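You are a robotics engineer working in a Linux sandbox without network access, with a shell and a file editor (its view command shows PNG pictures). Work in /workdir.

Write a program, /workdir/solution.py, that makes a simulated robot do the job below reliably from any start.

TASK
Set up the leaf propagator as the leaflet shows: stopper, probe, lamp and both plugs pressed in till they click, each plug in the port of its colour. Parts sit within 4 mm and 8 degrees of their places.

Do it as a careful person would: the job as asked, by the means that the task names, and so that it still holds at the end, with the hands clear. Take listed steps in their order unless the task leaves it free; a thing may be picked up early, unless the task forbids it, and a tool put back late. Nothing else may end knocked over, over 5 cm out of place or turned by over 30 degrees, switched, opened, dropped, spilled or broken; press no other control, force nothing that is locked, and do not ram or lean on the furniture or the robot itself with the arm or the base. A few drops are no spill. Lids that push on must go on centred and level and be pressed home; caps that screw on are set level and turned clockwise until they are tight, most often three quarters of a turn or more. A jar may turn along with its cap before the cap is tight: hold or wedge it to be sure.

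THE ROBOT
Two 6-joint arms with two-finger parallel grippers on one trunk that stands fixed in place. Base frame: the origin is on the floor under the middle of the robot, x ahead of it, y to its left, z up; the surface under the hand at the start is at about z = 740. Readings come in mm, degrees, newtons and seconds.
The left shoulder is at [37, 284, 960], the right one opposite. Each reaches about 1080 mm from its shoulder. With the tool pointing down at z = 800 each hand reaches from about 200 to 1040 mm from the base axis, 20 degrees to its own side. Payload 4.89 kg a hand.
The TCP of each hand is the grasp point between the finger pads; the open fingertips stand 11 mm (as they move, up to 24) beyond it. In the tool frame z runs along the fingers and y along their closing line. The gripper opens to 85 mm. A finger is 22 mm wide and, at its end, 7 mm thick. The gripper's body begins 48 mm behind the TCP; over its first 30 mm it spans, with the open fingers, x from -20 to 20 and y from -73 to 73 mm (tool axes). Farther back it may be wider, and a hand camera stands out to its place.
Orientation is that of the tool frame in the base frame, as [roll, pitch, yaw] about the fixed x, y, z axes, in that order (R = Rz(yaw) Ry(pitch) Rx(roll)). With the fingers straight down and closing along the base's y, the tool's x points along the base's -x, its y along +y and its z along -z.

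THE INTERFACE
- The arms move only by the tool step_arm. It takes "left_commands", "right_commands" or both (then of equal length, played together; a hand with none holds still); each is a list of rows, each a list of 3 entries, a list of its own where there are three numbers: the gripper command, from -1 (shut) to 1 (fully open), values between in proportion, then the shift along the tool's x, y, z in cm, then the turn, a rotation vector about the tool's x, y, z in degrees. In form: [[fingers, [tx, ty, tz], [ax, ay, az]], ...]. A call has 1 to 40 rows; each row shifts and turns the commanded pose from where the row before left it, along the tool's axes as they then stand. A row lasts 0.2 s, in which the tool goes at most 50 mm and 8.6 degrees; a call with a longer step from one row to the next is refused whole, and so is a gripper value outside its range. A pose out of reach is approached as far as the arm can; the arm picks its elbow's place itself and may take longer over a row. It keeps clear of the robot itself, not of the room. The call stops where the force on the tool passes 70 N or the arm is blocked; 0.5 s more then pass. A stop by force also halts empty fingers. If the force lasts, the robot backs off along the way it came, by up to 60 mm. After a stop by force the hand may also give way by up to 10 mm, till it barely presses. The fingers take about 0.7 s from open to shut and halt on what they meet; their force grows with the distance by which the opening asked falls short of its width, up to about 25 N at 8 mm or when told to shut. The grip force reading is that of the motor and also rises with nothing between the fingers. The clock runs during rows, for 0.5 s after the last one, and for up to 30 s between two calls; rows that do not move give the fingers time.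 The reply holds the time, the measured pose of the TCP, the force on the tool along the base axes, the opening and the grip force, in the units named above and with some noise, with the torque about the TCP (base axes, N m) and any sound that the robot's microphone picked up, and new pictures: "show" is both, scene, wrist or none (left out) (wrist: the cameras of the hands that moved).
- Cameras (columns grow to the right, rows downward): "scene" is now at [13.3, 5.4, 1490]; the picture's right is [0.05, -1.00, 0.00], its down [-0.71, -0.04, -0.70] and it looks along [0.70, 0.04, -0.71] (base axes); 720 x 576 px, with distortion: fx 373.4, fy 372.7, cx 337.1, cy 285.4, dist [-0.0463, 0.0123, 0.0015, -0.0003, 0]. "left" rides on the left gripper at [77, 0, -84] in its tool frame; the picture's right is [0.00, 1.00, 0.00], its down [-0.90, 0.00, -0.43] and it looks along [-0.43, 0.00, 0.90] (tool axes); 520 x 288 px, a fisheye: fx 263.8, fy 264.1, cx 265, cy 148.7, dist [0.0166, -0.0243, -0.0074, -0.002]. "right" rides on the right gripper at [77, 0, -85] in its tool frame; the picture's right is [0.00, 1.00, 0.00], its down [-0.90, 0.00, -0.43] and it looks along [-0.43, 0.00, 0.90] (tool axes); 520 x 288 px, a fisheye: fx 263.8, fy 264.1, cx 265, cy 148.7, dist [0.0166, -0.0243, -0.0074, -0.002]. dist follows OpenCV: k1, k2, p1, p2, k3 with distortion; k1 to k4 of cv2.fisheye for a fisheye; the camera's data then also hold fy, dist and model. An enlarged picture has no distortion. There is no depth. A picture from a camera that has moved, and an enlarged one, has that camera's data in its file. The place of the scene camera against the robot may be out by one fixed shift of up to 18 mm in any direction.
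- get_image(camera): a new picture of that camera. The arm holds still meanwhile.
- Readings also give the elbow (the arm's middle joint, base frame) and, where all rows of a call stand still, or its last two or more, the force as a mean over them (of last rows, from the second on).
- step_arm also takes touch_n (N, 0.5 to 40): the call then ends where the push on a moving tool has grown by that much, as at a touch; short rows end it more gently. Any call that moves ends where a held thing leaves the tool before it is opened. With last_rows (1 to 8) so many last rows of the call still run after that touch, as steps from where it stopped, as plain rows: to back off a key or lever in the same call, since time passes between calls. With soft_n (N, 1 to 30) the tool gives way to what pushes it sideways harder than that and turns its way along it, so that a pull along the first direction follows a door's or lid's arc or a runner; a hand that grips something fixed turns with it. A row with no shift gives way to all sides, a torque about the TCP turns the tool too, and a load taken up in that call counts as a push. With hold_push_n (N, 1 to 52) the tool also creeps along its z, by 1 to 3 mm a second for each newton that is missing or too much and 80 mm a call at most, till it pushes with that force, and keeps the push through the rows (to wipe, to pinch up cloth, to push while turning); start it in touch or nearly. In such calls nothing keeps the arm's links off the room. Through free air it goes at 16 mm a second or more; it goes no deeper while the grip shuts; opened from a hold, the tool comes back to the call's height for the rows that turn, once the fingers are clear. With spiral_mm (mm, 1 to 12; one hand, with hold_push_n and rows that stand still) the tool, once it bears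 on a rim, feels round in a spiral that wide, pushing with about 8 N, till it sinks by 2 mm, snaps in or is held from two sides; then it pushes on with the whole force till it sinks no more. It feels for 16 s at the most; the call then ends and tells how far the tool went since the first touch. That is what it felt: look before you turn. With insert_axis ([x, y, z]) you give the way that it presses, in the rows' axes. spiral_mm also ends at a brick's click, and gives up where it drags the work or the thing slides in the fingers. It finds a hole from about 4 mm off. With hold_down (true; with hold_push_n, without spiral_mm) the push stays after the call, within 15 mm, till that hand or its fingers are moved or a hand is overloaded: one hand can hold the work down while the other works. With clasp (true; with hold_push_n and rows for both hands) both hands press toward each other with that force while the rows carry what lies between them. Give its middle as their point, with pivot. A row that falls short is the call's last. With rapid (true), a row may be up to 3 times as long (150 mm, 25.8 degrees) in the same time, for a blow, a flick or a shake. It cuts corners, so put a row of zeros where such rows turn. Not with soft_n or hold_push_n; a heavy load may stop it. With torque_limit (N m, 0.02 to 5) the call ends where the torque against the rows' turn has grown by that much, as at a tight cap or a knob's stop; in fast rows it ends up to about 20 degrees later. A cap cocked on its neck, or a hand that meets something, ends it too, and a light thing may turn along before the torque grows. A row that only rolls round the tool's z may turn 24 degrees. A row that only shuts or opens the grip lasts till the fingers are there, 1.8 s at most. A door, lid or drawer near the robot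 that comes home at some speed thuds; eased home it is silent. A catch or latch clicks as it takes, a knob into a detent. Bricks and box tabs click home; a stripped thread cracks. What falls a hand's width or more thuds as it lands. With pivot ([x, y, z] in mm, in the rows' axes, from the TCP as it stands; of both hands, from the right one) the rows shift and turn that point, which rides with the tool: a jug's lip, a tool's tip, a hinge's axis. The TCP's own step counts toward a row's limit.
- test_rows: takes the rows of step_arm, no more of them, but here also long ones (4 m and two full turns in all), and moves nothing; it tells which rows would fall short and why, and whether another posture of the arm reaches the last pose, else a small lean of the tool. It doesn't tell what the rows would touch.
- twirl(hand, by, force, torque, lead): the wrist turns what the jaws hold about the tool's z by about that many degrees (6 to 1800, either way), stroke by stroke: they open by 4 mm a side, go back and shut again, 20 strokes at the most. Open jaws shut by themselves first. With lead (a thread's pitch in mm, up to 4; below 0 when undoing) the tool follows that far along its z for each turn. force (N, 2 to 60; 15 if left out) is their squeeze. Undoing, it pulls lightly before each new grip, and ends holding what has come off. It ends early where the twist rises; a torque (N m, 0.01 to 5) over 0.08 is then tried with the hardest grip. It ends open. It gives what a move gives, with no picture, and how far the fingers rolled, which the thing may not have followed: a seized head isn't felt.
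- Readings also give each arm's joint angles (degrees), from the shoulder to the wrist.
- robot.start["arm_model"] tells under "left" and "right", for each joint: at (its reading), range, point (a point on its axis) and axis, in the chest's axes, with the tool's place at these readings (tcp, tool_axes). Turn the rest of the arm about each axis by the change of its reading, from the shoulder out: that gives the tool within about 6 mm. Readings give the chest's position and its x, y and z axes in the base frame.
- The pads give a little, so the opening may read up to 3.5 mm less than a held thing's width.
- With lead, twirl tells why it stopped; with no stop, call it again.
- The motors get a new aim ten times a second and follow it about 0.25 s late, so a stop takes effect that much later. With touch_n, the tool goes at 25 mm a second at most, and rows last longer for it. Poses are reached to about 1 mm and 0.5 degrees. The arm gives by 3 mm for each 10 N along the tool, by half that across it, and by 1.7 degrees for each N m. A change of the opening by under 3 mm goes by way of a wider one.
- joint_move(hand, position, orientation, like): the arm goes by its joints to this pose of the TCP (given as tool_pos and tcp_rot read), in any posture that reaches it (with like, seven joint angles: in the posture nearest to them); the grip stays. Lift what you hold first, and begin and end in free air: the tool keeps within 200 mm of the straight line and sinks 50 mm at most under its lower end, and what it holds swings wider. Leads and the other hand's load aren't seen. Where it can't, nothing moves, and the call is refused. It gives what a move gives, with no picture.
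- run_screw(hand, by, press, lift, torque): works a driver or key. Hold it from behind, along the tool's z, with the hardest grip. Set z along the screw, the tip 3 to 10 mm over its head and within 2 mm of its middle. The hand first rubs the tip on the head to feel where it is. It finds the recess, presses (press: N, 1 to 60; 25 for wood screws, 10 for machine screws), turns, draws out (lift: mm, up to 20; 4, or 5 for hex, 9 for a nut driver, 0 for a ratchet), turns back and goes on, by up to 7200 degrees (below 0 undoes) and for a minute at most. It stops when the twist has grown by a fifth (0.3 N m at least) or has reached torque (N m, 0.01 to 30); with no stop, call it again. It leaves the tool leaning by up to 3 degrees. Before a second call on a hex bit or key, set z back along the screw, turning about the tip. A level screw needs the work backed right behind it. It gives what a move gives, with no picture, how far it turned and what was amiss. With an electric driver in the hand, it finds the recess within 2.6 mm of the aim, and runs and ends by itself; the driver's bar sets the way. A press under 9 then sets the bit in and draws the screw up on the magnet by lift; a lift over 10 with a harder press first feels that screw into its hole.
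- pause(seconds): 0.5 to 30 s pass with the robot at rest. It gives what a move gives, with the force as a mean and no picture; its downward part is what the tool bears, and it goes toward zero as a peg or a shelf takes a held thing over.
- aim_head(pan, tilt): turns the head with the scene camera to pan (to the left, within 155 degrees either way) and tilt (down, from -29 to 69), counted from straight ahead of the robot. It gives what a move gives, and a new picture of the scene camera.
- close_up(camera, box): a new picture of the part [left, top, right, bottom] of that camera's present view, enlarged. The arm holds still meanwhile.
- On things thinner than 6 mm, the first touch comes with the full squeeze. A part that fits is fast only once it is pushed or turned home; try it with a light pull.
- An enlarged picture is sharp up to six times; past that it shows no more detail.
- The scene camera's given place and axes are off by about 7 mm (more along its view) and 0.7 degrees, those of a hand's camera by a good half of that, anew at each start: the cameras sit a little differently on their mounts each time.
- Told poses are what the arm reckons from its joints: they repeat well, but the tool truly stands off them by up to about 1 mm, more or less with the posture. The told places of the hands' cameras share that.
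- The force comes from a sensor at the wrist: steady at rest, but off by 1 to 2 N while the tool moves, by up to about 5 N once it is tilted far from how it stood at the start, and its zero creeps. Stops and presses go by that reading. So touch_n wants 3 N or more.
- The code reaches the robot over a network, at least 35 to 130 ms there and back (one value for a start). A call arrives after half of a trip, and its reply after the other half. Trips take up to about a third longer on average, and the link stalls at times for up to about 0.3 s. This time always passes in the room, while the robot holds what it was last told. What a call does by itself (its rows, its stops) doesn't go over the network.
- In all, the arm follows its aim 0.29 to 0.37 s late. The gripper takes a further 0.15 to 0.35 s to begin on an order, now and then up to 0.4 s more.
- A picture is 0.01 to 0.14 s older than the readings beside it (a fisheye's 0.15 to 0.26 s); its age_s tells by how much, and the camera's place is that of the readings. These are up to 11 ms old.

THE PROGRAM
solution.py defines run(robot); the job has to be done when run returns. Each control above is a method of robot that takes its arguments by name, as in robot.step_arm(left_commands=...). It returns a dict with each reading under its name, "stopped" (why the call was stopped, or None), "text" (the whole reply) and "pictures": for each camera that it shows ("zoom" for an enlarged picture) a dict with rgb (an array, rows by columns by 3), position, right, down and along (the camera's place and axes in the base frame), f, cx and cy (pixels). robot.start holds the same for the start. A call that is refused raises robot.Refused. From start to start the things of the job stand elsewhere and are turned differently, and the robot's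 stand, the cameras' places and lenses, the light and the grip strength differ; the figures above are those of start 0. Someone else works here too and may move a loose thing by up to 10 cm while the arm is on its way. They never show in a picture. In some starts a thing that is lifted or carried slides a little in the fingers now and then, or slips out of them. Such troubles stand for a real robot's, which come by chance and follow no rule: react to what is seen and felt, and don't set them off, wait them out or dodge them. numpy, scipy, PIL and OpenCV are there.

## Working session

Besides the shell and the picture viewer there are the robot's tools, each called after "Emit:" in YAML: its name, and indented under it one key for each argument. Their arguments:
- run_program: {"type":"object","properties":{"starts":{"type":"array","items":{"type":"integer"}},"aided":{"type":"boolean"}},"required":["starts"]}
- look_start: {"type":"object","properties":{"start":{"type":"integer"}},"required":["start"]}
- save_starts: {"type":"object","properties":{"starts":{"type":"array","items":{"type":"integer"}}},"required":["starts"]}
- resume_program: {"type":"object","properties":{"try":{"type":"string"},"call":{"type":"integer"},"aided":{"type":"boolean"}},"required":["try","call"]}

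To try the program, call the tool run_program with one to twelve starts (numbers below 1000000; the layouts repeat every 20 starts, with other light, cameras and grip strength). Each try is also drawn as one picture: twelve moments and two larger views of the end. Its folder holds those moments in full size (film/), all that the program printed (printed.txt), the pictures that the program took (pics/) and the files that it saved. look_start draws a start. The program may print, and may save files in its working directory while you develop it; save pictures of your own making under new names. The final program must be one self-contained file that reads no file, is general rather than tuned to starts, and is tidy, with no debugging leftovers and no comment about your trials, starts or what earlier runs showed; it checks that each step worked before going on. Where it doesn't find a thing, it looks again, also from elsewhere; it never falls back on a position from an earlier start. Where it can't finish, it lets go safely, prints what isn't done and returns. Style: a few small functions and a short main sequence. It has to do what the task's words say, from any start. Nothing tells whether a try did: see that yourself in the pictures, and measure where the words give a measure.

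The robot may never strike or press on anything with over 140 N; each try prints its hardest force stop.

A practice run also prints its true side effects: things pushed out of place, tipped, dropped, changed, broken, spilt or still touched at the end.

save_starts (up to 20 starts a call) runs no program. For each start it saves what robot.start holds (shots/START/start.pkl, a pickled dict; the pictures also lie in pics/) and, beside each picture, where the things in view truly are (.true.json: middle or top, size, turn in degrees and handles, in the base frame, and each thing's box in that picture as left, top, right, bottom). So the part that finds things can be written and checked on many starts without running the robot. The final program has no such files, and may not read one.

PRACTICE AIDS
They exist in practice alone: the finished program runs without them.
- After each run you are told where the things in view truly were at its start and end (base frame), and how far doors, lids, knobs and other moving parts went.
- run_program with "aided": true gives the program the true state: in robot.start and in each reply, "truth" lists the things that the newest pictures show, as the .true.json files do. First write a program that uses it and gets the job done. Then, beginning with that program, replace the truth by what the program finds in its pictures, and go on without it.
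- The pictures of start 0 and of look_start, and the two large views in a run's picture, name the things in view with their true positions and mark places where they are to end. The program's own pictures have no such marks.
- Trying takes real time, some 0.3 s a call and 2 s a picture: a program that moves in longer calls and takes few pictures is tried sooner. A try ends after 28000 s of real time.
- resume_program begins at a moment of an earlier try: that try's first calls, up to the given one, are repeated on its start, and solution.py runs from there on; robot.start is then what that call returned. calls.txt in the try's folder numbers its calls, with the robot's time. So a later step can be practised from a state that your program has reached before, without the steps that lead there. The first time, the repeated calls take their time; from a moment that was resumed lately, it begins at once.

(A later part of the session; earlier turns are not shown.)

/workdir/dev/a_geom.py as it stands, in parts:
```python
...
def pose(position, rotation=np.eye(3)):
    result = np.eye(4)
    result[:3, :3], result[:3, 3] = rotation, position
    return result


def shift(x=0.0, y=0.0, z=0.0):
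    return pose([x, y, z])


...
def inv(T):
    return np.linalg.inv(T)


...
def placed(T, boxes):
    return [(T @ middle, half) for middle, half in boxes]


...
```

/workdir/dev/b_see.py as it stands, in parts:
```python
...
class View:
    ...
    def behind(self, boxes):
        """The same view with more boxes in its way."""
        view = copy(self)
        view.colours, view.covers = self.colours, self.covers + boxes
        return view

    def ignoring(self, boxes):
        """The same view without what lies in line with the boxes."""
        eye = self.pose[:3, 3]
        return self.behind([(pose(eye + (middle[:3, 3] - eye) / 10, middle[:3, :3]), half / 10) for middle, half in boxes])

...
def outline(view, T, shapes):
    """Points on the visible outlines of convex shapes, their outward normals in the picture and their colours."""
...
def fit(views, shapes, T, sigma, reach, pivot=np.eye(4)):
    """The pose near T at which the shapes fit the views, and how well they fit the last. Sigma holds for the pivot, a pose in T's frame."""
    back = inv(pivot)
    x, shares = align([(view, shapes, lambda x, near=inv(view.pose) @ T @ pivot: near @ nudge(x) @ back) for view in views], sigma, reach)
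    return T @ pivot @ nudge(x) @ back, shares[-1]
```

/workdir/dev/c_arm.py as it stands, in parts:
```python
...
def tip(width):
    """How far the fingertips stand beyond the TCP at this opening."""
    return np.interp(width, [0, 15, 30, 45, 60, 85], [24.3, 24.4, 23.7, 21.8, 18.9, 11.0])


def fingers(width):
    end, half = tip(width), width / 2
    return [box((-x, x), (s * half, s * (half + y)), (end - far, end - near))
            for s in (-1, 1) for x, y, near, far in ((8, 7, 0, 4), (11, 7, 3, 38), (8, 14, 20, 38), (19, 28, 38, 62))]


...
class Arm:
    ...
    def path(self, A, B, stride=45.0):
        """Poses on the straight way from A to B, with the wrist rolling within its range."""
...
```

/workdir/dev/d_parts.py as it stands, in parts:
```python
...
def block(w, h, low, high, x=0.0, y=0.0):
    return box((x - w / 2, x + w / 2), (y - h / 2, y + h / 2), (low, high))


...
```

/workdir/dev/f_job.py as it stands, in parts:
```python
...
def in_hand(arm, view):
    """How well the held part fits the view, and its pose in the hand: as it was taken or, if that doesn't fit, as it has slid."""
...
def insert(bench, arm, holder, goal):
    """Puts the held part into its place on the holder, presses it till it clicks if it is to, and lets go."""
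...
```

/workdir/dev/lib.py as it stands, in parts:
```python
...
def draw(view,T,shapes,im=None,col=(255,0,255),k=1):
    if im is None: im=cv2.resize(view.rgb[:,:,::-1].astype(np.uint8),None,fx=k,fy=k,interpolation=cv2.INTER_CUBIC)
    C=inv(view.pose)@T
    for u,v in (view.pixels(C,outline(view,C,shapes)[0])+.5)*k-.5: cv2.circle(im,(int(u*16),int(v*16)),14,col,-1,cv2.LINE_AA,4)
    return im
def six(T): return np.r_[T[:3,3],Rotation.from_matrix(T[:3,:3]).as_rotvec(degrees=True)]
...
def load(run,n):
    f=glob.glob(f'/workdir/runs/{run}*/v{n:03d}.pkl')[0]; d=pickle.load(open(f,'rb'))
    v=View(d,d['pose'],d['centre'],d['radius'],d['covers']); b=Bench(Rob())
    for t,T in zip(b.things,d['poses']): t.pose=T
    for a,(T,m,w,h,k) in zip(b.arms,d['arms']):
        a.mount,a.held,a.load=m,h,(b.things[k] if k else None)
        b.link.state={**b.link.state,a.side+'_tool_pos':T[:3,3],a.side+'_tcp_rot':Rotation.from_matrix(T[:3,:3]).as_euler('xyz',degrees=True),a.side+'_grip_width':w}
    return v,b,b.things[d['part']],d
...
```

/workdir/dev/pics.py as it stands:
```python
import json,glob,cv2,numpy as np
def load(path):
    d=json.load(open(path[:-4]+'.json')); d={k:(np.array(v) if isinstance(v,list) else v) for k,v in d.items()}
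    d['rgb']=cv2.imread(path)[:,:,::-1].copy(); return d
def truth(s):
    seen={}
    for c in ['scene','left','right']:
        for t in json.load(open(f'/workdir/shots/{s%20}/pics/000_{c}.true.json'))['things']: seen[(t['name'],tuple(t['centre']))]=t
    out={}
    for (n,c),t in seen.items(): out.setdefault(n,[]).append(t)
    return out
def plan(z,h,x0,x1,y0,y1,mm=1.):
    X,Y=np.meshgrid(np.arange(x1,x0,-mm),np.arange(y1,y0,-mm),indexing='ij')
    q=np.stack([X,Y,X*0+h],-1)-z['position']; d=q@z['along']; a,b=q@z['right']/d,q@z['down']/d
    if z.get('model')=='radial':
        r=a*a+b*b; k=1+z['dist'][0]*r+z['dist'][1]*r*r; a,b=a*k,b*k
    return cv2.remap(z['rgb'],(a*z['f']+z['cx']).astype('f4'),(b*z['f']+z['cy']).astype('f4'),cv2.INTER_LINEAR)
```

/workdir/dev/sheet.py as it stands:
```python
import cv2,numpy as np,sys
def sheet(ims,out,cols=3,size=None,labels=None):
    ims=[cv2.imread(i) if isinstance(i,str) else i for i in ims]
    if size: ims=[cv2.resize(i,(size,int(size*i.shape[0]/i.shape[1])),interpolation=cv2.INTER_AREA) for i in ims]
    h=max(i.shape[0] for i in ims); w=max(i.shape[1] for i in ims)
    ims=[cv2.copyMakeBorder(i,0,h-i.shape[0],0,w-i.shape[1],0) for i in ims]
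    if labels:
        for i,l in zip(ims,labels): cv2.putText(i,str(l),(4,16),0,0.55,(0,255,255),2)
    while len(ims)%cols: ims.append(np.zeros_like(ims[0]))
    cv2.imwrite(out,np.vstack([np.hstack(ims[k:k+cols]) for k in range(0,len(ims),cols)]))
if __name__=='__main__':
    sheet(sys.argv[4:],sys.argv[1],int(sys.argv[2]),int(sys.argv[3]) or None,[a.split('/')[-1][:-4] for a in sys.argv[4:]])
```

```bash
cd /workdir/dev; cat e_bench.py
```

```text
# ---------------------------------------------------------------- the bench: what stands where, and ways through it

OVERVIEW = [([620, 270, TABLE], 400), ([680, -20, TABLE], 300), ([680, -340, TABLE], 420)]
SURE = 0.55


class Bench:
    def __init__(self, robot):
        self.link = Link(robot)
        self.arms = [Arm(self.link, side) for side in ("left", "right")]
        self.base, self.grid, self.dome, self.lamp = base_part(), grid_part(), dome_part(), lamp_part()
        self.cells, self.furniture = [cell_part() for _ in HOLES], furniture()
        self.block = self.furniture[0]
        self.stopper = Peg("stopper", "red", 18.8, 16, [(9, 0), (9, 11)])
        self.probe = Peg("probe", "blue", 16, 32, [(9, 0), (9, 14), (3.5, 22)], lead=13)
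        self.blue_plug, self.yellow_plug = (Peg(f"{colour} plug", colour, 14, 26, [(5, 0), (5, 10), (3, 13)], lead=12) for colour in ("blue", "yellow"))
        for a, b in ((self.probe, self.blue_plug), (self.lamp, self.yellow_plug)):
            a.tied, b.tied = b, a
        self.pegs = [self.stopper, self.yellow_plug, self.blue_plug, self.probe]
        self.things = [self.base, *self.furniture, self.grid, self.dome, self.lamp, *self.cells, *self.pegs]
        self.done, self.clicked, self.views = [], [], []

    def standing(self, *but):
        """All that is known to stand on the bench."""
        but = (*but, *(arm.load for arm in self.arms))
        return [thing for thing in self.things if thing.pose is not None and thing not in but]

    def boxes(self, *but):
        return [b for thing in self.standing(*but) for b in placed(thing.pose, thing.boxes)]

    def obstacles(self, arm, *but):
        other = next(other for other in self.arms if other is not arm)
        return self.boxes(*but) + [block(4000, 4000, 0, TABLE), *placed(pose(other.rest[:3, 3]), [block(220, 160, -20, 400)])]

    def floor(self, part):
        """A function that gives, for points, the height of what the part would rest on there."""
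        heights = np.full((1400, 1800), TABLE, np.float32)
        tops = [corners([(middle, half - [1, 1, 0])]) for middle, half in self.boxes(part, self.lamp, *self.pegs, *self.furniture[1:])]
        for points in sorted(tops, key=lambda points: points[:, 2].max()):
            cv2.fillConvexPoly(heights, cv2.convexHull((points[:, 1::-1] + [900, 0]).astype(np.int32)), float(np.sort(points[:, 2])[4:].mean()))
        return lambda points: heights[points[..., 0].astype(int).clip(0, 1399), (points[..., 1] + 900).astype(int).clip(0, 1799)]

    def by_nearness(self, point):
        return sorted(self.arms, key=lambda arm: np.linalg.norm(arm.shoulder - point))

    def travel(self, arm, goal):
        """Takes the hand to the goal by the shortest clear way: straight, over things or round them on the near side."""
        for other in self.arms:
            if other is not arm and gap(other.pose, other.rest) > 20:
                self.travel(other, other.rest)
        here, obstacles, load = arm.pose, self.obstacles(arm), arm.load
        if np.abs(here - goal)[:3, :3].max() < 0.02 and gap(here, goal) < 2:
            return
        cloud = skin(gripper(arm.width) + (placed(arm.held, load.boxes) if load else []))
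        rises = (0, 30) if load in self.pegs and load.tied else (0, 30, 70, 120, 180, 260)
        routes = [[goal]] + [[shift(-back, 0, max(here[2, 3], goal[2, 3]) + rise - T[2, 3]) @ T for T, back in zip((here, goal), backs)] + [goal]
                             for rise in rises for backs in product((0, 60, 120, 200, 300), repeat=2)]
        lengths = [sum(map(gap, [here] + route, route)) / 100 for route in routes]
        if load and load.tied and load.tied.pose is not None:
            lengths += np.array([max(LEAD, *(gap(T @ arm.held, load.tied.pose) for T in route)) / 8 for route in routes])
        least, best = np.inf, None
        for length, route in sorted(zip(lengths, routes), key=first):
            if length < least:
                poses = [T for A, B in zip([here] + route, route) for T in arm.path(A, B, 25) if gap(T, here) > 1 or T is goal]
                cost = length + arm.crowding(poses, cloud, obstacles)
                least, best = min((least, best), (cost, route), key=first)
        if best is None:
            raise Trouble(f"no clear way for the {arm.side} hand")
        arm.reach(*(T for before, T in zip([here] + best, best) if gap(T, before) > 1 or not np.allclose(T, before, atol=0.02) or T is goal),
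                  stride=25 if load else 45)

    def viewpoints(self, arm, centre, ranges, but=None, roll=0):
        """Poses of the hand from which its camera sees the centre, the best first."""
        obstacles, covers, cloud, found = self.obstacles(arm), self.boxes(self.dome, but is not self.lamp and but), hand(OPEN), []
        marks = centre + np.array([(20 * a, 20 * b, 0) for a, b in SIDES + ((0, 0),)])
        for yaw, lean, away in product(range(0, 360, 20), (0, 20, -20), ranges):
            T = pose(centre) @ turn("z", yaw) @ DOWN @ turn("y", lean) @ pose(-away * MOUNT[:3, 2] - MOUNT[:3, 3])
            cost = 20 * arm.crowding([T], cloud, obstacles) + abs(arm.roll(T) - roll) / 60 + abs(lean) / 30 + away / 200
            if cost < np.inf:
                found.append((cost + 6 * hidden((T @ MOUNT)[:3, 3], marks, covers).mean(), T))
        return [T for _, T in sorted(found, key=first)]

    def visit(self, centre, ranges, but=None, roll=0, arms=None):
        """Brings a hand's camera to see the centre and returns that arm."""
        for arm in arms or self.by_nearness(centre):
            for T in self.viewpoints(arm, centre, ranges, but, roll)[:3]:
                with suppress(Trouble):
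                    self.travel(arm, T)
                    return arm
        raise Trouble("no hand can get a view")

    def overview(self):
        for arm in self.arms:
            self.travel(arm, arm.rest)
        self.views = self.link.overview(OVERVIEW)
        return self.views

    def guesses(self, part, view):
        """Lists of poses that the part may have in the view: first standing on the bench, then in any attitude."""
        yield [T for score, T in part.standing(view, 5 if part in self.cells else 1) if score > 0.2]
        if part.paint:
            known = [(apply(thing.pose, points), colour) for thing in self.standing(part) for points, colour in thing.shapes]
            yield hunt(view, part, self.floor(part), known)

    def vacant(self, part, T):
        """Whether nothing else is where the part would be."""
        return distance(apply(T, corners(part.boxes[:1]).mean(0, keepdims=True)), self.boxes(part, *self.furniture[1:]))[0] > 2

    def odds(self, part, view, T, share):
        """The share of the part's outline that fits, less allowances for being cut off by the picture or lying oddly."""
        odd = (T[2, 2] < 0.9) * (0.05 + 0.15 * (T[2, 3] > TABLE + 25)) + 0.1 * (T[2, 2] < -0.9)
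        return (share * min(1, 1.25 * view.inside(view.project(apply(T, part.feet))).mean()) - odd) * self.vacant(part, T)

    def matches(self, part, view, known=()):
        """How well the part fits the view in each of its likely poses, the best first."""
        view, found = view.behind(self.boxes(part)), []
        for bonus, poses in zip((0.1, 0.05, 0), chain([known], self.guesses(part, view))):
            found += [(self.odds(part, view, T, share + bonus), T) for T, share in (part.settle(T, view) for T in poses)]
            if any(odds > 0.8 for odds, _ in found):
                break
        return ranked(found)

    def recognise(self, part, view, least):
        """Sets the part's pose to the one that fits the view best; tells whether any does."""
        share, T = self.matches(part, view, [part.pose])[0]
        if share >= least:
            part.pose, part.views = T, (view.behind(self.boxes(part)),)
            part.orient(view)
        return share >= least

    def check(self, arm, part):
        """Looks at the part from where the hand is, closely and if need be more widely; tells whether it is there."""
        if self.recognise(part, arm.look(part.middle, part.size + 20), SURE):
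            return True
        return (self.recognise(part, arm.look(part.middle, part.size + 120), 0.35)
                and self.recognise(part, arm.look(part.middle, part.size + 20), SURE))

    def spot(self, part, views):
        """Up to three places where the part may be in wide views, the likeliest first."""
        found = [(score, T) for view in views for score, T in part.standing(view, 5 if part in self.cells else 1)
                 if not part.paint or score > 0.25 and self.vacant(part, T)]
        places = []
        for score, T in ranked(found or [item for view in views for item in self.matches(part, view) if item[0] > 0.3]):
            if all(gap(T, other) > 2 * part.size for other in places):
                places.append(T)
        return places[:3]

    def traces(self, part):
        """Poses at which to look for the part: the last known one, then what wider and wider looks suggest."""
        near = next(thing.middle for thing in (part, self.block, self.base) if thing.pose is not None) * [1, 1, 0] + (TABLE + 20) * UP
        yield from self.spot(part, self.views)[:2] if part.pose is None else [part.pose]
        sweep = [self.base.pose[:3, 3] + [x, y, 0] for x, y in product((170, 0, -170), (-440, -220, 0, 220, 440))]
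        for k, centre in enumerate([near, near] + sorted(sweep, key=lambda spot: np.linalg.norm(spot - near))):
            with suppress(Trouble):
                yield from self.spot(part, [self.visit(centre, (340, 420), part, 100 * (-1) ** k).look(centre, 190)])[:2]
            if k == 0:
                yield from self.spot(part, self.overview())

    def find(self, part):
        """Finds the part's pose with a hand's camera."""
        if part.pose is not None and any(arm.sees(part.middle) and self.check(arm, part) for arm in self.arms):
            return
        for part.pose in self.traces(part):
            with suppress(Trouble):
                if self.check(self.visit(part.middle, (190 + part.size, 260 + part.size), part), part):
                    return
        part.pose = None
        raise Trouble(f"the {part.name} is nowhere to be seen")

    def spare(self, part):
        """Poses for the part on a free spot of the bench nearby, each with a cost."""
        spots = self.base.pose[:3, 3] + [(x, y, 20) for x in range(-220, 200, 20) for y in range(-420, 420, 20)]
        cost = np.linalg.norm(spots - part.middle, axis=1) / 100 - np.minimum(distance(spots, self.boxes(part)) - part.size, 90) / 15
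        if part.tied and part.tied.pose is not None:
            cost += np.maximum(np.linalg.norm(spots - part.tied.middle, axis=1) - 280, 0) / 20
        found = []
        for (k, rest), yaw in product(enumerate(part.rests[part.clicks:3]), range(0, 360, 30)):
            T = turn("z", yaw) @ rest
            points = apply(T, part.feet)
            T = shift(*(spots[cost.argmin()] - points.mean(0))[:2], TABLE - points[:, 2].min()) @ T
            found.append((5 * (T[2, 2] < 0.9) * (2 + T[0, 2]), T))
        return found

    def correct_head(self, true, views=()):
        """Moves all that the head has seen so that the base comes to its true pose."""
        change = true @ inv(self.base.pose)
        self.link.correction = change @ self.link.correction
        for seen in [*views, *(thing for thing in self.things if thing.pose is not None)]:
            seen.pose = change @ seen.pose

    def survey(self):
        """Finds roughly where everything stands, with the head's camera."""
        for arm in self.arms:
            arm.reach(arm.rest)
        views = self.overview()
        guesses = [(score, T, view) for view in views for score, T in self.base.standing(view)]
        score, T, view = max(guesses, key=lambda item: item[0] * item[2].f)
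        if score < 0.5:
            raise Trouble("the base is nowhere to be seen")
        T = self.base.pose = fit([view], self.base.shapes, T, [15, 15, 15, 0.5, 0.5, 5], 10)[0]
        self.correct_head(shift(*T[:2, 3], TABLE) @ turn("z", heading(T[:, 0])), views)
        for thing in [*self.furniture, self.grid, self.dome, self.lamp, *self.cells]:
            thing.pose = next(iter(self.spot(thing, views[-1:] if thing in self.furniture else views)), None)
        for thing in self.furniture[:2]:
            thing.pose = thing.settle(thing.pose, views[-1])[0]

    def calibrate(self, arm):
        """Finds how the camera sits on the hand, from its own fingers and from the base as seen from three sides."""
        centre, sights = apply(self.base.pose, DECK * UP), []
        for roll in (-65, 0, 65):
            view = self.visit(centre, (330,), self.base, roll * arm.sign, [arm]).look(centre, 200)
            sights.append((view.behind(self.boxes(self.base)), arm.pose))
        base = max((self.base.standing(view)[0] for view, _ in sights), key=first)[1]
        fingers_only = copy(view)
        fingers_only.covers = []
        for reach, extra in ((12, []), (2.5, [(fingers_only, OPEN_PADS, lambda x: inv(arm.mount @ nudge(x[:6])))])):
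            x, shares = align([(view, self.base.shapes, lambda x, T=T: inv(T @ arm.mount @ nudge(x[:6])) @ base @ nudge(x[6:]))
                               for view, T in sights] + extra, [5, 5, 5, 0.6, 0.6, 0.6, 10, 10, 0.5, 0.02, 0.02, 3], reach)
            arm.mount, base = arm.mount @ nudge(x[:6]), base @ nudge(x[6:])
        if min(shares) < 0.5:
            raise Trouble(f"the {arm.side} camera does not show the base and the fingers clearly")
        self.correct_head(base)
        arm.cast = tuple(np.mean([view.cast for view, _ in sights], 0))
```

```bash
cd /workdir/dev; cat f_job.py; cat debug.py; cat resume.sh log.sh
```

```text
# ---------------------------------------------------------------- the job

@dataclass
class Plan:
    """Which arm takes a part, how the part then sits in its hand, its width there, the opening before, and where it goes."""
    arm: Arm
    held: np.ndarray
    width: float
    opening: float
    goal: np.ndarray


def lean(T):
    return angle(T[:3, 2], -UP)


def grasps(bench, arm, part):
    """The arm's clear ways of taking the part: cost, the part's pose in the hand, its width there and the opening before."""
    obstacles, covers = bench.obstacles(arm, part), bench.boxes(part)
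    for (tips, width), slack in product(part.holds(), (20, 7)):
        held = inv(tips @ shift(z=-tip(width)))
        T = part.pose @ inv(held)
        if lean(T) < 62:
            cost = arm.crowding([T, T @ shift(z=-30), T @ shift(z=-HOVER), shift(z=part.depth + 30) @ T], hand(width + slack), obstacles)
            cost += 3 * hidden((T @ shift(z=-HOVER) @ MOUNT)[:3, 3], part.middle[None], covers)[0]
            cost += isinstance(part, Peg) * max(0, 30 - angle(apply(inv(held), MOUNT[:3, 3]), UP)) / 5
            if cost < np.inf:
                yield cost + lean(T) / 20 + abs(arm.roll(T)) / 300 + 50 / slack, held, width, width + slack


def plan(bench, part, goals):
    """The plan that takes the part to one of the goals (each with a cost) with the most room, or None."""
    options = []
    for rank, arm in enumerate(bench.by_nearness(part.middle)):
        for (cost, held, *widths), (extra, goal) in product(grasps(bench, arm, part), goals):
            A, B = part.pose @ inv(held), goal @ inv(held)
            if lean(B) < 68:
                twist = np.arccos(np.clip((np.trace(goal[:3, :3].T @ part.pose[:3, :3]) - 1) / 2, -1, 1))
                cost += extra + 2 * rank + twist / 2 + lean(B) / 20 + (abs(arm.roll(B)) + 2 * abs(arm.roll(B) - arm.roll(A))) / 300
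                options.append((cost + RANDOM.uniform(0, 0.2), Plan(arm, held, *widths, goal)))
    least, best, obstacles = np.inf, None, {arm: bench.obstacles(arm, part) for arm in bench.arms}
    for cost, way in sorted(options, key=first)[:1500]:
        if cost < least:
            T = way.goal @ inv(way.held)
            cost += way.arm.crowding([T, T @ shift(z=-60), shift(z=part.depth + 30) @ T], hand(way.width + 9), obstacles[way.arm])
            least, best = min((least, best), (cost, way), key=first)
    return best


def confirm(bench, arm, part):
    """Makes sure that the part is still where it was seen, and refines its pose."""
    view = arm.look(part.middle, part.size + 20).behind(bench.boxes(part))
    T, share = part.settle(part.pose, view)
    if share < 0.35 or np.linalg.norm(apply(T @ inv(part.pose), part.middle) - part.middle) > 6:
        raise Trouble(f"the {part.name} is not where it was")
    part.views += (view,)
    part.pose = part.settle(part.pose, *part.views)[0]


def pick(bench, part, way):
    """Takes the part and lifts it."""
    arm = way.arm

    def grasp(short=0):
        return part.pose @ inv(way.held) @ shift(z=-short)

    arm.grip(way.opening)
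    bench.travel(arm, grasp(HOVER))
    confirm(bench, arm, part)
    try:
        arm.reach(grasp(40))
        arm.reach(grasp(), stride=10, touch_n=6)
        confirm(bench, arm, part)
        if gap(arm.pose, grasp()) > 2:
            arm.reach(grasp(), stride=2, touch_n=6)
        x, _, z = (inv(arm.pose) @ grasp())[:3, 3]
        arm.grip(0)
        if not way.width - 5 < arm.width < way.width + 2.5:
            raise Trouble(f"the fingers did not close on the {part.name}")
    except Trouble:
        let_go(arm)
        raise
    arm.load, arm.held = part, shift(x, 0, z) @ way.held
    arm.reach(shift(z=part.depth + 30) @ arm.pose, stride=8)


def in_hand(arm, view):
    """How well the held part fits the view, and its pose in the hand: as it was taken or, if that doesn't fit, as it has slid."""
    part, pinch = arm.load, shift(z=tip(arm.width) - 10)
    plain, points, found = [(points, "any") for points, _ in part.shapes], corners(part.boxes), []
    for x, z, a in product((0, -6, 6), (0, -6, 6, 12), (0, -10, 10, -22, 22)):
        T = arm.pose @ pinch @ shift(x, 0, z) @ turn("y", a) @ inv(pinch) @ arm.held
        for shapes, reach in [(part.shapes, 5)] * bool(found) + [(plain, 1.5 + part.size / 40)]:
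            T, share = fit([view], shapes, T, [1.5, 0.4, 1.5, 0.4, 2, 0.4], reach, inv(T) @ arm.pose @ pinch)
        slid = np.linalg.norm(apply(T, points) - apply(arm.pose @ arm.held, points), axis=1).mean()
        found.append((share - 0.1 * bool(found) - slid / (40 + part.size), inv(arm.pose) @ T))
        if found[0][0] > 0.6:
            break
    return max(found, key=first)


def take_aim(bench, arm, holder, target):
    """Looks at how the part sits in the fingers, and at the thing that it is to go into."""
    part = arm.load
    middle = apply(arm.pose @ arm.held @ inv(part.pose), part.middle)
    view = arm.look((apply(target, part.depth * UP * (not part.clicks)) + middle) / 2, part.size + 35)
    pads = placed(arm.pose, fingers(arm.width - 3))
    share, held = in_hand(arm, view.behind(pads).ignoring(placed(target, [block(22, 22, -9, 1)] * isinstance(part, Peg))))
    if share > 0.35:
        arm.held = held
    view = view.behind(bench.boxes(holder) + placed(arm.pose @ arm.held, part.boxes))
    T, share = fit([view], holder.shapes, holder.pose, [1.5, 1.5, 0.3, 0.1, 0.1, 0.5], 2.5)
    if share > 0.4:
        holder.pose = T


def push(arm, force, **options):
    """Pushes straight down."""
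    arm.step([STILL] * 5, hold_push_n=force, insert_axis=(-arm.pose[2, :3]).tolist(), **options)


def insert(bench, arm, holder, goal):
    """Puts the held part into its place on the holder, presses it till it clicks if it is to, and lets go."""
    part, seat, link = arm.load, inv(holder.pose) @ goal, bench.link
    clicks = part.clicks and holder is not bench.block

    def over(height):
        return shift(z=height) @ holder.pose @ seat @ inv(arm.held)

    bench.travel(arm, over(part.depth + 30))
    for attempt in range(3):
        take_aim(bench, arm, holder, holder.pose @ seat)
        arm.reach(over(part.depth + 20), over(part.depth + 5), stride=10)
        link.sounds.clear()
        arm.go(over(-3), stride=2, touch_n=4)
        if arm.holding and not link.heard("snap") and (clicks or arm.pose[2, 3] > over(2)[2, 3]):
            push(arm, 20 if clicks else 8, spiral_mm=4 + 2 * attempt)
        if not arm.holding:
            break
        if link.heard("snap") or (attempt or not clicks) and -4 < arm.pose[2, 3] - over(0)[2, 3] < 2 + attempt:
            bench.clicked += [part] * link.heard("snap")
            return let_go(arm)
        arm.reach(shift(z=over(part.depth + 30)[2, 3] - arm.pose[2, 3]) @ arm.pose, stride=10)
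    raise Trouble(f"the {part.name} did not go in")


def set_down(bench, arm, goal):
    """Lowers the held part till it touches, at the goal if there is a way there, and lets go."""
    with suppress(Trouble):
        bench.travel(arm, shift(z=arm.load.depth + 30) @ goal @ inv(arm.held))
        arm.reach(shift(z=arm.load.depth + 10) @ goal @ inv(arm.held), stride=10)
    if arm.holding:
        arm.go(shift(z=TABLE - arm.pose[2, 3]) @ arm.pose, stride=3, touch_n=4)
    let_go(arm)


def let_go(arm):
    """Opens the fingers a little and draws the hand back."""
    if arm.load:
        arm.load.pose = arm.pose @ arm.held
        if not arm.holding:
            arm.load.pose[2, 3] = TABLE
    arm.load = None
    arm.grip(max(arm.opening, arm.width + 9))
    arm.go(arm.pose @ shift(z=-60), stride=10)


def press_home(bench, part):
    """Presses on top of a part that stands in its place, with the shut fingers."""
    top = apply(part.pose, corners(part.boxes)[:, 2].max() * UP)
    arm = bench.by_nearness(top)[0]
    poses = [pose(top + (tip(0) + 10) * UP) @ turn("z", yaw) @ DOWN for yaw in range(0, 360, 30)]
    above = min(poses, key=lambda T: arm.crowding([shift(z=-12) @ T], hand(0), bench.obstacles(arm, part)) + abs(arm.roll(T)) / 100)
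    arm.grip(0)
    bench.travel(arm, above)
    if arm.go(shift(z=-16) @ above, stride=2, touch_n=4):
        push(arm, 25)
        bench.clicked.append(part)
    arm.reach(shift(z=30) @ above)


def in_place(part, goal):
    tilt, twist = angle(part.pose[:3, 2], UP), angle(goal[:3, 0], part.pose[:3, 0])
    return gap(part.pose, goal) < 3 and tilt < min(np.degrees(3 / part.size) + 1, 7) and (twist < 4 or isinstance(part, Peg))


def carry(bench, part, holder, goals):
    """Takes the part to one of its places or, if it lies too awkwardly for that, lays it out anew."""
    direct = plan(bench, part, [(0, goal) for goal in goals])
    way = direct or plan(bench, part, bench.spare(part))
    if not way:
        raise Trouble(f"no way to take the {part.name}")
    try:
        pick(bench, part, way)
        if direct:
            insert(bench, way.arm, holder, way.goal)
    finally:
        if way.arm.load:
            set_down(bench, way.arm, part.pose if direct else way.goal)


def slacken(bench, plug, goal):
    """Moves a plug to the spare hole of the parts block if its lead would else be too short for the goal."""
    if plug.pose is not None and gap(plug.pose, goal) > max(LEAD - 40, gap(bench.block.pose @ shift(*SPARE_HOLE), goal) + 30):
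        bench.find(bench.block)
        bench.find(plug)
        hole = bench.block.pose @ shift(*SPARE_HOLE)
        if bench.vacant(plug, hole) and gap(plug.pose, hole) > 10:
            carry(bench, plug, bench.block, [hole @ turn("z", spin) for spin in plug.spins()])


def install(bench, part, holder, seats):
    """Puts a part in one of its seats, and tries again until it is heard to click or seen to be there."""
    for _ in range(8):
        goals = [holder.pose @ seat @ turn("z", spin) for seat in seats for spin in part.spins()
                 if all(gap(holder.pose @ seat, other.pose) > 10 for other in bench.done if other.name == part.name)]
        try:
            if part is bench.probe:
                slacken(bench, part.tied, goals[0])
            bench.find(part)
            if not any(in_place(part, goal) for goal in goals):
                carry(bench, part, holder, goals)
            elif part.clicks:
                press_home(bench, part)
            else:
                return bench.done.append(part)
        except Trouble as trouble:
            print(f"Trying again: {trouble}")
        if part in bench.clicked:
            return bench.done.append(part)
    raise Trouble(f"the {part.name} could not be put in its place")


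def steps(bench):
    """Each part, the thing that it goes on and its seats there, in the leaflet's order."""
    return [(bench.grid, bench.base, [shift(*WELL, FLOOR)]),
            *((cell, bench.grid, [shift(*hole) for hole in HOLES]) for cell in bench.cells),
            (bench.dome, bench.base, [shift(*WELL, LEDGE)]),
            (bench.stopper, bench.dome, [shift(-40, 0, VENT)]),
            (bench.probe, bench.dome, [shift(40, 0, VENT)]),
            (bench.lamp, bench.base, [shift(*SOCKET, DECK)]),
            (bench.blue_plug, bench.base, [shift(*BLUE_PORT, DECK)]),
            (bench.yellow_plug, bench.base, [shift(*YELLOW_PORT, DECK)])]


def get_ready(bench):
    """Surveys the bench, calibrates both hands' cameras and looks closely at what stands about the parts block."""
    bench.survey()
    for arm in bench.arms:
        bench.calibrate(arm)
    for part in [bench.lamp, *bench.pegs]:
        with suppress(Trouble):
            bench.find(part)


def run(robot):
    bench = Bench(robot)
    try:
        get_ready(bench)
        for step in steps(bench):
            install(bench, *step)
    except Trouble as trouble:
        print(f"Stopped: {trouble}")
    for arm in bench.arms:
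        with suppress(Trouble):
            bench.travel(arm, arm.rest)
    print("Not done:", ", ".join(part.name for part, *_ in steps(bench) if part not in bench.done) or "nothing")




# ================= dev only
import time as _t, pickle as _p, sys as _s, traceback as _tb
np.set_printoptions(precision=1,suppress=True,linewidth=200)
_N={'grid':'cell grid','cell':'leaf cutting cell','dome':'clear dome','lamp':'grow lamp','stopper':'vent stopper','probe':'blue probe','base':'propagator base'}
_S=dict(n=0,t0=_t.time(),k=0,bench=None,truth=[],view=None)
def _log(*a): print(f"[{_S['n']} {_t.time()-_S['t0']:.0f}s]",*a,flush=True)
_call=Link.call
def call(self,name,**k):
    r=_call(self,name,**k); _S['n']+=1
    if name=='close_up' and r.get('truth'): _S['truth']=r['truth']['things'] if isinstance(r['truth'],dict) else r['truth']
    if name=='step_arm':
        side='left' if 'left_commands' in k else 'right'; opt={a:(np.round(b,2) if a=='insert_axis' else b) for a,b in k.items() if 'commands' not in a}
        extra=[l for l in r['text'].split('\n') if 'joints allow' not in l and not l.startswith(('left_','right_','time_s','chest','head pan','truth'))]
        if True:
            _log(side,len(k[side+'_commands']),opt or '',np.array(r[side+'_tool_pos']),'F',np.array(r[side+'_contact_force']),'w',r[side+'_grip_width'],'|',' '.join(extra)[:330])
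    return r
Link.call=call
def _pic(tag,view,items):
    im=view.rgb[:,:,::-1].astype(np.uint8).copy()
    for T,shapes,v in items:
        C=inv(view.pose)@T
        for u,w in view.pixels(C,outline(v,C,shapes)[0]): cv2.circle(im,(int(u*16),int(w*16)),14,(255,0,255),-1,cv2.LINE_AA,4)
    cv2.putText(im,f"{_S['n']} {tag}",(4,16),0,.55,(0,255,255),2); cv2.imwrite(f"d{_S['n']:03d}.jpg",im)
def _dump(view,**k):
    _p.dump(dict(rgb=view.rgb.astype(np.uint8),f=view.f,cx=view.middle[0],cy=view.middle[1],pose=view.pose,centre=view.centre,radius=view.radius,covers=view.covers,truth=_S['truth'],
      poses=[t.pose for t in _S['bench'].things],arms=[(a.pose,a.mount,a.width,a.held,a.load and _S['bench'].things.index(a.load)) for a in _S['bench'].arms],**k),open(f"v{_S['n']:03d}.pkl",'wb'))
def _err(part,T):
    ts=[t for t in _S['truth'] if t['name']==_N.get(part.name,part.name)]
    if not ts or T is None: return ''
    m=apply(T@inv(part.pose),part.middle); t=min(ts,key=lambda t:np.linalg.norm(m-t['centre']))
    return f"true {t['centre']} yaw {t.get('yaw')} tilt {t.get('tilt')} err {m-t['centre']}"
def _show(T): return f"{T[:3,3]} yaw {heading(T[:,0]):.1f} tilt {angle(T[:3,2],UP):.1f}"
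_rec=Bench.recognise
def recognise(self,part,view,*a,**k):
    _dump(view,part=self.things.index(part)); ok=_rec(self,part,view,*a,**k); v=view.behind(self.boxes(part))
    share=align([(v,part.shapes,lambda x:inv(v.pose)@part.pose)],[1],.6)[1][0] if part.pose is not None else 0
    _log('see',part.name,ok,f'{share:.2f}',_show(part.pose),_err(part,part.pose)); _pic(f'{part.name} {ok} {share:.2f}',view,[(part.pose,part.shapes,v)]); return ok
Bench.recognise=recognise
_look=Arm.look
def look(self,*a): _S['view']=_look(self,*a); return _S['view']
Arm.look=look
def _share(v,shapes,T): return align([(v,shapes,lambda x:inv(v.pose)@T)],[1],.6)[1][0]
_aim=take_aim
def take_aim(bench,arm,holder,target):
    h,P=arm.held,holder.pose; part=arm.load
    try: _aim(bench,arm,holder,target)
    finally:
        v=_S['view']; _dump(v,part=bench.things.index(part),held0=h,holder=bench.things.index(holder),holder0=P); d=arm.held@inv(h); T=arm.pose@arm.held
        w=v.behind(bench.boxes(holder)+placed(T,part.boxes))
        _log('aim',part.name,f'{_share(v,part.shapes,T):.2f}','held moved',arm.held[:3,3]-h[:3,3],Rotation.from_matrix(d[:3,:3]).as_rotvec(degrees=True),f'holder {_share(w,holder.shapes,holder.pose):.2f} moved',holder.pose[:3,3]-P[:3,3],_err(part,T))
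        _pic('aim '+part.name,v,[(T,part.shapes,v),(holder.pose,holder.shapes,w)])
_conf=confirm
def confirm(bench,arm,part):
    P=part.pose
    try: _conf(bench,arm,part)
    finally:
        v=_S['view']; Q=part.pose; part.pose=P; _dump(v,part=bench.things.index(part)); part.pose=Q; w=v.behind(bench.boxes(part))
        _log('confirm',part.name,f'{_share(w,part.shapes,Q):.2f}','moved',Q[:3,3]-P[:3,3],f'tilt {angle(Q[:3,2],UP):.0f}',_err(part,Q)); _pic('confirm '+part.name,v,[(Q,part.shapes,w)])
_plan=plan
def plan(bench,part,goals):
    r=_plan(bench,part,goals)
    if r: g=part.pose@inv(r.held); e=r.goal@inv(r.held); _log('plan',part.name,r.arm.side,f'roll {r.arm.roll(g):.0f}>{r.arm.roll(e):.0f} lean {lean(g):.0f}>{lean(e):.0f} open {r.opening}',_show(r.goal))
    else: _log('plan',part.name,None)
    return r
_cal=Bench.calibrate
def calibrate(self,arm): _cal(self,arm); _log('calibrated',arm.side,(inv(MOUNT)@arm.mount)[:3,3],_show(self.base.pose),_err(self.base,self.base.pose))
Bench.calibrate=calibrate
_init=Bench.__init__
def __init__(self,robot): _init(self,robot); _S['bench']=self
Bench.__init__=__init__
_inst=install
def install(bench,part,holder,seat):
    st=bench.link.robot.start
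    _p.dump(dict(n=_S['n'],poses=[t.pose for t in bench.things],mounts=[a.mount for a in bench.arms],corr=bench.link.correction,done=[bench.things.index(t) for t in bench.done],clicked=[bench.things.index(t) for t in bench.clicked],
      start={k:({c:{a:(np.shape(b) if a=='rgb' else b) for a,b in p.items()} for c,p in v.items()} if k=='pictures' else v) for k,v in st.items() if k!='truth'},state={k:v for k,v in bench.link.state.items() if k not in('truth','pictures')}),open(f"s{_S['n']:03d}_{part.name.replace(' ','')}.pkl",'wb'))
    _log('=== install',part.name); return _inst(bench,part,holder,seat)
_run=run
def run(robot):
    _S.update(n=0,t0=_t.time())
    try: _run(robot)
    except Exception: _tb.print_exc(file=_s.stdout)
    _log('end')
#!/bin/bash
# resume.sh RUN N : builds a solution that goes on from the state dump at call N of that run
cd /workdir/dev
f=$(ls ../runs/$1*/s$(printf %03d $2)_*.pkl | head -1)
python - $f <<'P' > /tmp/hook.py
import sys,base64
print("import base64 as _b\n_R=_p.loads(_b.b64decode(%r))"%base64.b64encode(open(sys.argv[1],'rb').read()))
print('''
def _restore(self):
    for t,T in zip(self.things,_R['poses']): t.pose=T
    for a,m in zip(self.arms,_R['mounts']): a.mount=m
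    self.link.correction=_R['corr']; self.done[:]=[self.things[k] for k in _R['done']]; self.clicked[:]=[self.things[k] for k in _R['clicked']]; _S['n']=_R['n']
Bench.survey=_restore
get_ready=lambda bench:bench.survey()
_inst2=install
def install(bench,part,holder,seat):
    if part not in bench.done: _inst2(bench,part,holder,seat)
_run2=run
def run(robot):
    st=_R['start']; st['pictures']={c:{**p,'rgb':np.zeros(p['rgb'],'u1')} for c,p in st['pictures'].items()}
    robot.start={**st,**_R['state'],'pictures':st['pictures']}; _run2(robot)
''')
P
cat /tmp/hook.py $3 > /tmp/hook2.py; ./build.sh /tmp/hook2.py; echo $f
#!/bin/bash
# log.sh RUN [from] [to] [width]
sed 's/[a-z]* joints allow a turn[^]]*\]//; s/the commanded pose now lies on.*got//; s/the force on the tool changed by as much as was asked;/TOUCH/' /workdir/runs/$1*/printed.txt | awk -v a=${2:-0} -v b=${3:-99999} '{ if (match($0,/^\[[0-9]+/)) n=substr($0,2,RLENGTH-1)+0; if (n>=a && n<=b) print }' | grep -Ev '^\[[0-9]+ [0-9]+s\] (left|right) [0-9]+  \[.*\| *$' | cut -c1-${4:-230}
```

```bash
cd /workdir/dev; cat /tmp/a.py; cat lib.py; cat rep.py; ls ../runs | tail -20
```

```text
import sys; sys.path.insert(0,'/workdir/dev')
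from lib import *
import re,time
ims=[]
for run in ('017_start13','017_start0'):
  for l in open(f'../runs/{run}/printed.txt'):
    m=re.match(r'\[(\d+) \d+s\] aim',l)
    if not m or int(m[1])>330: continue
    v,b,p,d=load(run,int(m[1])); arm=[a for a in b.arms if a.load][0]; h=arm.held=d['held0']
    target=arm.pose@h@shift(z=-p.depth-15); w=v.behind(placed(arm.pose,fingers(arm.width-3))).ignoring(placed(target,[block(22,22,-9,1)]*isinstance(p,Peg)))
    t=time.time(); sh,H=in_hand(arm,w); t=time.time()-t
    N={'grid':'cell grid','cell':'leaf cutting cell','dome':'clear dome','lamp':'grow lamp','stopper':'vent stopper','probe':'blue probe'}
    mid=lambda H:apply(arm.pose@H@inv(p.pose),p.middle); tr=min([t for t in d['truth'] if t['name']==N.get(p.name,p.name)],key=lambda t:np.linalg.norm(mid(h)-t['centre']))
    o=f"{m[1]} {p.name} {sh:.2f} {t:.0f}s turn {six(H@inv(h))[4]:.1f} err0 {(mid(h)-tr['centre']).round(1)} err {(mid(H)-tr['centre']).round(1)} tilt {tr['tilt']}"
    for s in ([4,0,3,0,0,0],[0,0,7,0,8,0]):
        pin=shift(z=10); arm.held=inv(pin@nudge(np.array(s,float))@inv(pin))@H; s2,H2=in_hand(arm,w); o+=f" | {s2:.2f} {np.linalg.norm((arm.pose@H2@shift(z=-p.depth*p.clicks))[:2,3]-(arm.pose@H@shift(z=-p.depth*p.clicks))[:2,3]):.1f}"
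    print(o,flush=True)
    if p.clicks: ims.append(draw(w,arm.pose@H,p.shapes))
sheet(ims,'/tmp/a.png',5)
V=[load('017_start0',n) for n in (225,229,233)]; p=V[0][2]; T=V[1][2].pose
for k in (1,2,3): T,sh=p.settle(T,*[v.behind(b.boxes(q)) for v,b,q,d in V[:k]]); p.pose=T; print(show(T),sh,p.middle)
import os,sys,pickle,glob,json
for _f in sorted(glob.glob('/workdir/dev/[a-z]_*.py')): exec(compile(open(_f).read(),_f,'exec'))
from sheet import sheet
from scipy.optimize import least_squares
import pics
np.set_printoptions(precision=2,suppress=True,linewidth=200)
def draw(view,T,shapes,im=None,col=(255,0,255),k=1):
    if im is None: im=cv2.resize(view.rgb[:,:,::-1].astype(np.uint8),None,fx=k,fy=k,interpolation=cv2.INTER_CUBIC)
    C=inv(view.pose)@T
    for u,v in (view.pixels(C,outline(view,C,shapes)[0])+.5)*k-.5: cv2.circle(im,(int(u*16),int(v*16)),14,col,-1,cv2.LINE_AA,4)
    return im
def six(T): return np.r_[T[:3,3],Rotation.from_matrix(T[:3,:3]).as_rotvec(degrees=True)]
MOUNT0=shift(77,0,-84.5)@turn('y',-25.5)@turn('z',90)
def measure(make,p0,prior={},reaches=(4,3,2,1.2,.8),out='/tmp/a.png',cols=3,show=None):
    """make(q) -> list of (view, pose in camera, shapes)"""
    names=list(p0); p=np.array([p0[k] for k in names],float); pi=p.copy(); w=np.array([1/prior.get(k,10) for k in names])
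    Q=lambda p:type('Q',(),dict(zip(names,p)))
    def sd(v,C,c,uv):
        px=v.pixels(C,c); h=px[cv2.convexHull(px.astype('f4'),returnPoints=False)[:,0]]; e=unit(np.roll(h,-1,0)-h)[:,::-1]*[1,-1]
        return ((uv[:,None]-h)*e).sum(2).max(1)
    for reach in reaches:
        ms=[]
        for v,C,shapes in make(Q(p)):
            pts,n,uv,ok,sc=edges(v,C,shapes,reach); px=v.pixels(C,pts)
            own=np.argmin([abs(sd(v,C,c,px)) for c,_ in shapes],0) if len(px) else np.zeros(0)
            ms.append([uv[ok&(own==k)] for k in range(len(shapes))])
        f=lambda p:np.concatenate([sd(v,C,c,uv) for (v,C,shapes),m in zip(make(Q(p)),ms) for (c,_),uv in zip(shapes,m)]+[(p-pi)*w])
        r=least_squares(f,p,loss='cauchy',f_scale=max(reach/2,.6),max_nfev=15); p=r.x
    print({k:round(float(a),2) for k,a in zip(names,p)},'med',round(np.median(abs(r.fun)),2))
    ims=[draw(v,v.pose@C,shapes) for v,C,shapes in make(Q(p))]
    sheet([ims[i] for i in show] if show else ims,out,cols)
    return Q(p)
def padshapes(w=85.2):
    return [(np.array([[a*(10.75-i),s*(w/2+b),z] for a in(-1,1) for b in(0,7) for i,z in((2.8,10.2),(0,7.4),(0,-27))]),'any') for s in(-1,1)]
def calib(ds,t):
    vs=[View(d,covers=placed(d['tool'],gripper(85)[:-1])) for d in ds]; ps=[View(d) for d in ds]
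    for v,d in zip(vs,ds): v.told=v.pose=d['tool']@MOUNT0
    B0=shift(t[0],t[1],740)@turn('z',-90)
    M=MOUNT0; B=B0
    for reach,pp in((12,[]),(2.5,ps)):
        x,sh=align([(v,BASE_SHAPES,lambda x,d=d:inv(d['tool']@M@nudge(x[:6]))@B@nudge(x[6:])) for v,d in zip(vs,ds)]+[(p,padshapes(),lambda x:inv(M@nudge(x[:6]))) for p in pp],[5,5,5,.6,.6,.6,5,5,.3,.02,.02,1],reach)
        M=M@nudge(x[:6]); B=B@nudge(x[6:])
    return M,six(inv(B0)@B),sh
def hand(d,M):
    v=View(d,covers=placed(d['tool'],gripper(d.get('width') or 85)[:-1])); v.pose=d['tool']@M; return v
class Rob:
    def __init__(s,k=0): s.start=pickle.load(open(f'/workdir/shots/{k}/start.pkl','rb'))
def load(run,n):
    f=glob.glob(f'/workdir/runs/{run}*/v{n:03d}.pkl')[0]; d=pickle.load(open(f,'rb'))
    v=View(d,d['pose'],d['centre'],d['radius'],d['covers']); b=Bench(Rob())
    for t,T in zip(b.things,d['poses']): t.pose=T
    for a,(T,m,w,h,k) in zip(b.arms,d['arms']):
        a.mount,a.held,a.load=m,h,(b.things[k] if k else None)
        b.link.state={**b.link.state,a.side+'_tool_pos':T[:3,3],a.side+'_tcp_rot':Rotation.from_matrix(T[:3,:3]).as_euler('xyz',degrees=True),a.side+'_grip_width':w}
    return v,b,b.things[d['part']],d
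def show(T): return f"{T[:3,3]} yaw {heading(T[:,0]):.1f} tilt {angle(T[:3,2],UP):.1f}"
def rep(f,*pairs):
    s=open('/workdir/dev/'+f).read()
    for a,b in zip(pairs[::2],pairs[1::2]):
        assert s.count(a)==1,(f,s.count(a),a)
        s=s.replace(a,b)
    open('/workdir/dev/'+f,'w').write(s)
def between(f,a,b,new):
    s=open('/workdir/dev/'+f).read()
    i=s.index(a); j=s.index(b,i+1) if b else len(s)
    open('/workdir/dev/'+f,'w').write(s[:i]+new+s[j:])
010_start10
010_start11
010_start13
010_start14
010_start15
010_start16
010_start17
010_start18
010_start19
010_start32
010_start6
011_start13
012_start13
013_start13
014_start4
014_start7
015_start4
016_start4
017_start0
017_start13
```

```bash
cd /workdir/dev; export OMP_NUM_THREADS=1; cat > /tmp/b.py <<'E'
import sys; sys.path.insert(0,'/workdir/dev')
from lib import *
import re,time
ims=[]
for run in ('017_start13','017_start0'):
  for l in open(f'../runs/{run}/printed.txt'):
    m=re.match(r'\[(\d+) \d+s\] aim',l)
    if not m or int(m[1])>330: continue
    v,b,p,d=load(run,int(m[1])); arm=[a for a in b.arms if a.load][0]; h=arm.held=d['held0']
    if not p.clicks: continue
    target=arm.pose@h@shift(z=-p.depth-15); w=v.behind(placed(arm.pose,fingers(arm.width-3))).ignoring(placed(target,[block(22,22,-9,1)]*isinstance(p,Peg)))
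    plain=[(q,'any') for q,_ in p.shapes]; pinch=shift(z=tip(arm.width)-10); T=arm.pose@h
    T1,s=fit([w],plain,T,[1.5,.4,1.5,.4,2,.4],1.5+p.size/40,inv(T)@arm.pose@pinch)
    n=len(outline(w,inv(w.pose)@T1,plain)[0])
    sh,H=in_hand(arm,w)
    print(run,m[1],p.name,f'{s:.2f} n={n}',six(inv(arm.pose)@T1@inv(h)),f'{sh:.2f}',six(H@inv(h)),len(outline(w,inv(w.pose)@arm.pose@H,plain)[0]))
    im=draw(w,T1,p.shapes); ims.append(draw(w,arm.pose@H,p.shapes,im,(0,255,0)))
sheet(ims,'/tmp/a.png',4)
E
python /tmp/b.py
```

```text
017_start13 215 stopper 1.00 n=21 [ 0.03 -0.04 -0.01  0.01 -0.49  0.01] 1.00 [ 0.03 -0.04 -0.01  0.01 -0.49  0.01] 21
017_start13 237 probe 0.65 n=13 [-0.32 -0.31 -0.07  0.05 -0.06 -0.01] 0.64 [-0.32 -0.31 -0.07  0.05 -0.06 -0.01] 13
017_start13 259 lamp 1.00 n=68 [-0.57  0.06  0.11  0.04 -0.67 -0.14] 0.99 [-0.57  0.06  0.11  0.04 -0.67 -0.14] 68
017_start13 280 blue plug 0.55 n=11 [-1.15 -0.05 -0.82 -0.    0.25 -0.01] 0.63 [  8.7   -0.77  -6.58  -0.21 -22.66  -0.19] 24
017_start13 302 yellow plug 0.86 n=27 [ 0.08  0.03 -0.53 -0.16 -0.26  0.06] 0.85 [ 0.08  0.03 -0.53 -0.16 -0.26  0.06] 27
017_start13 323 yellow plug 0.86 n=28 [ 0.37  0.03 -0.17 -0.18 -0.24  0.06] 0.85 [ 0.37  0.03 -0.17 -0.18 -0.24  0.06] 28
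017_start0 201 stopper 1.00 n=22 [ 0.3   0.07 -0.   -0.03 -0.4   0.01] 1.00 [ 0.3   0.07 -0.   -0.03 -0.4   0.01] 22
017_start0 241 probe 0.55 n=12 [ 0.34  0.13  0.23 -0.02  0.1   0.  ] 0.56 [ 0.97  0.13 -6.55 -0.   10.25  0.01] 16
017_start0 262 probe 0.86 n=58 [ 0.47  0.02 -0.08  0.01  0.76 -0.03] 0.85 [ 0.47  0.02 -0.08  0.01  0.76 -0.03] 58
```

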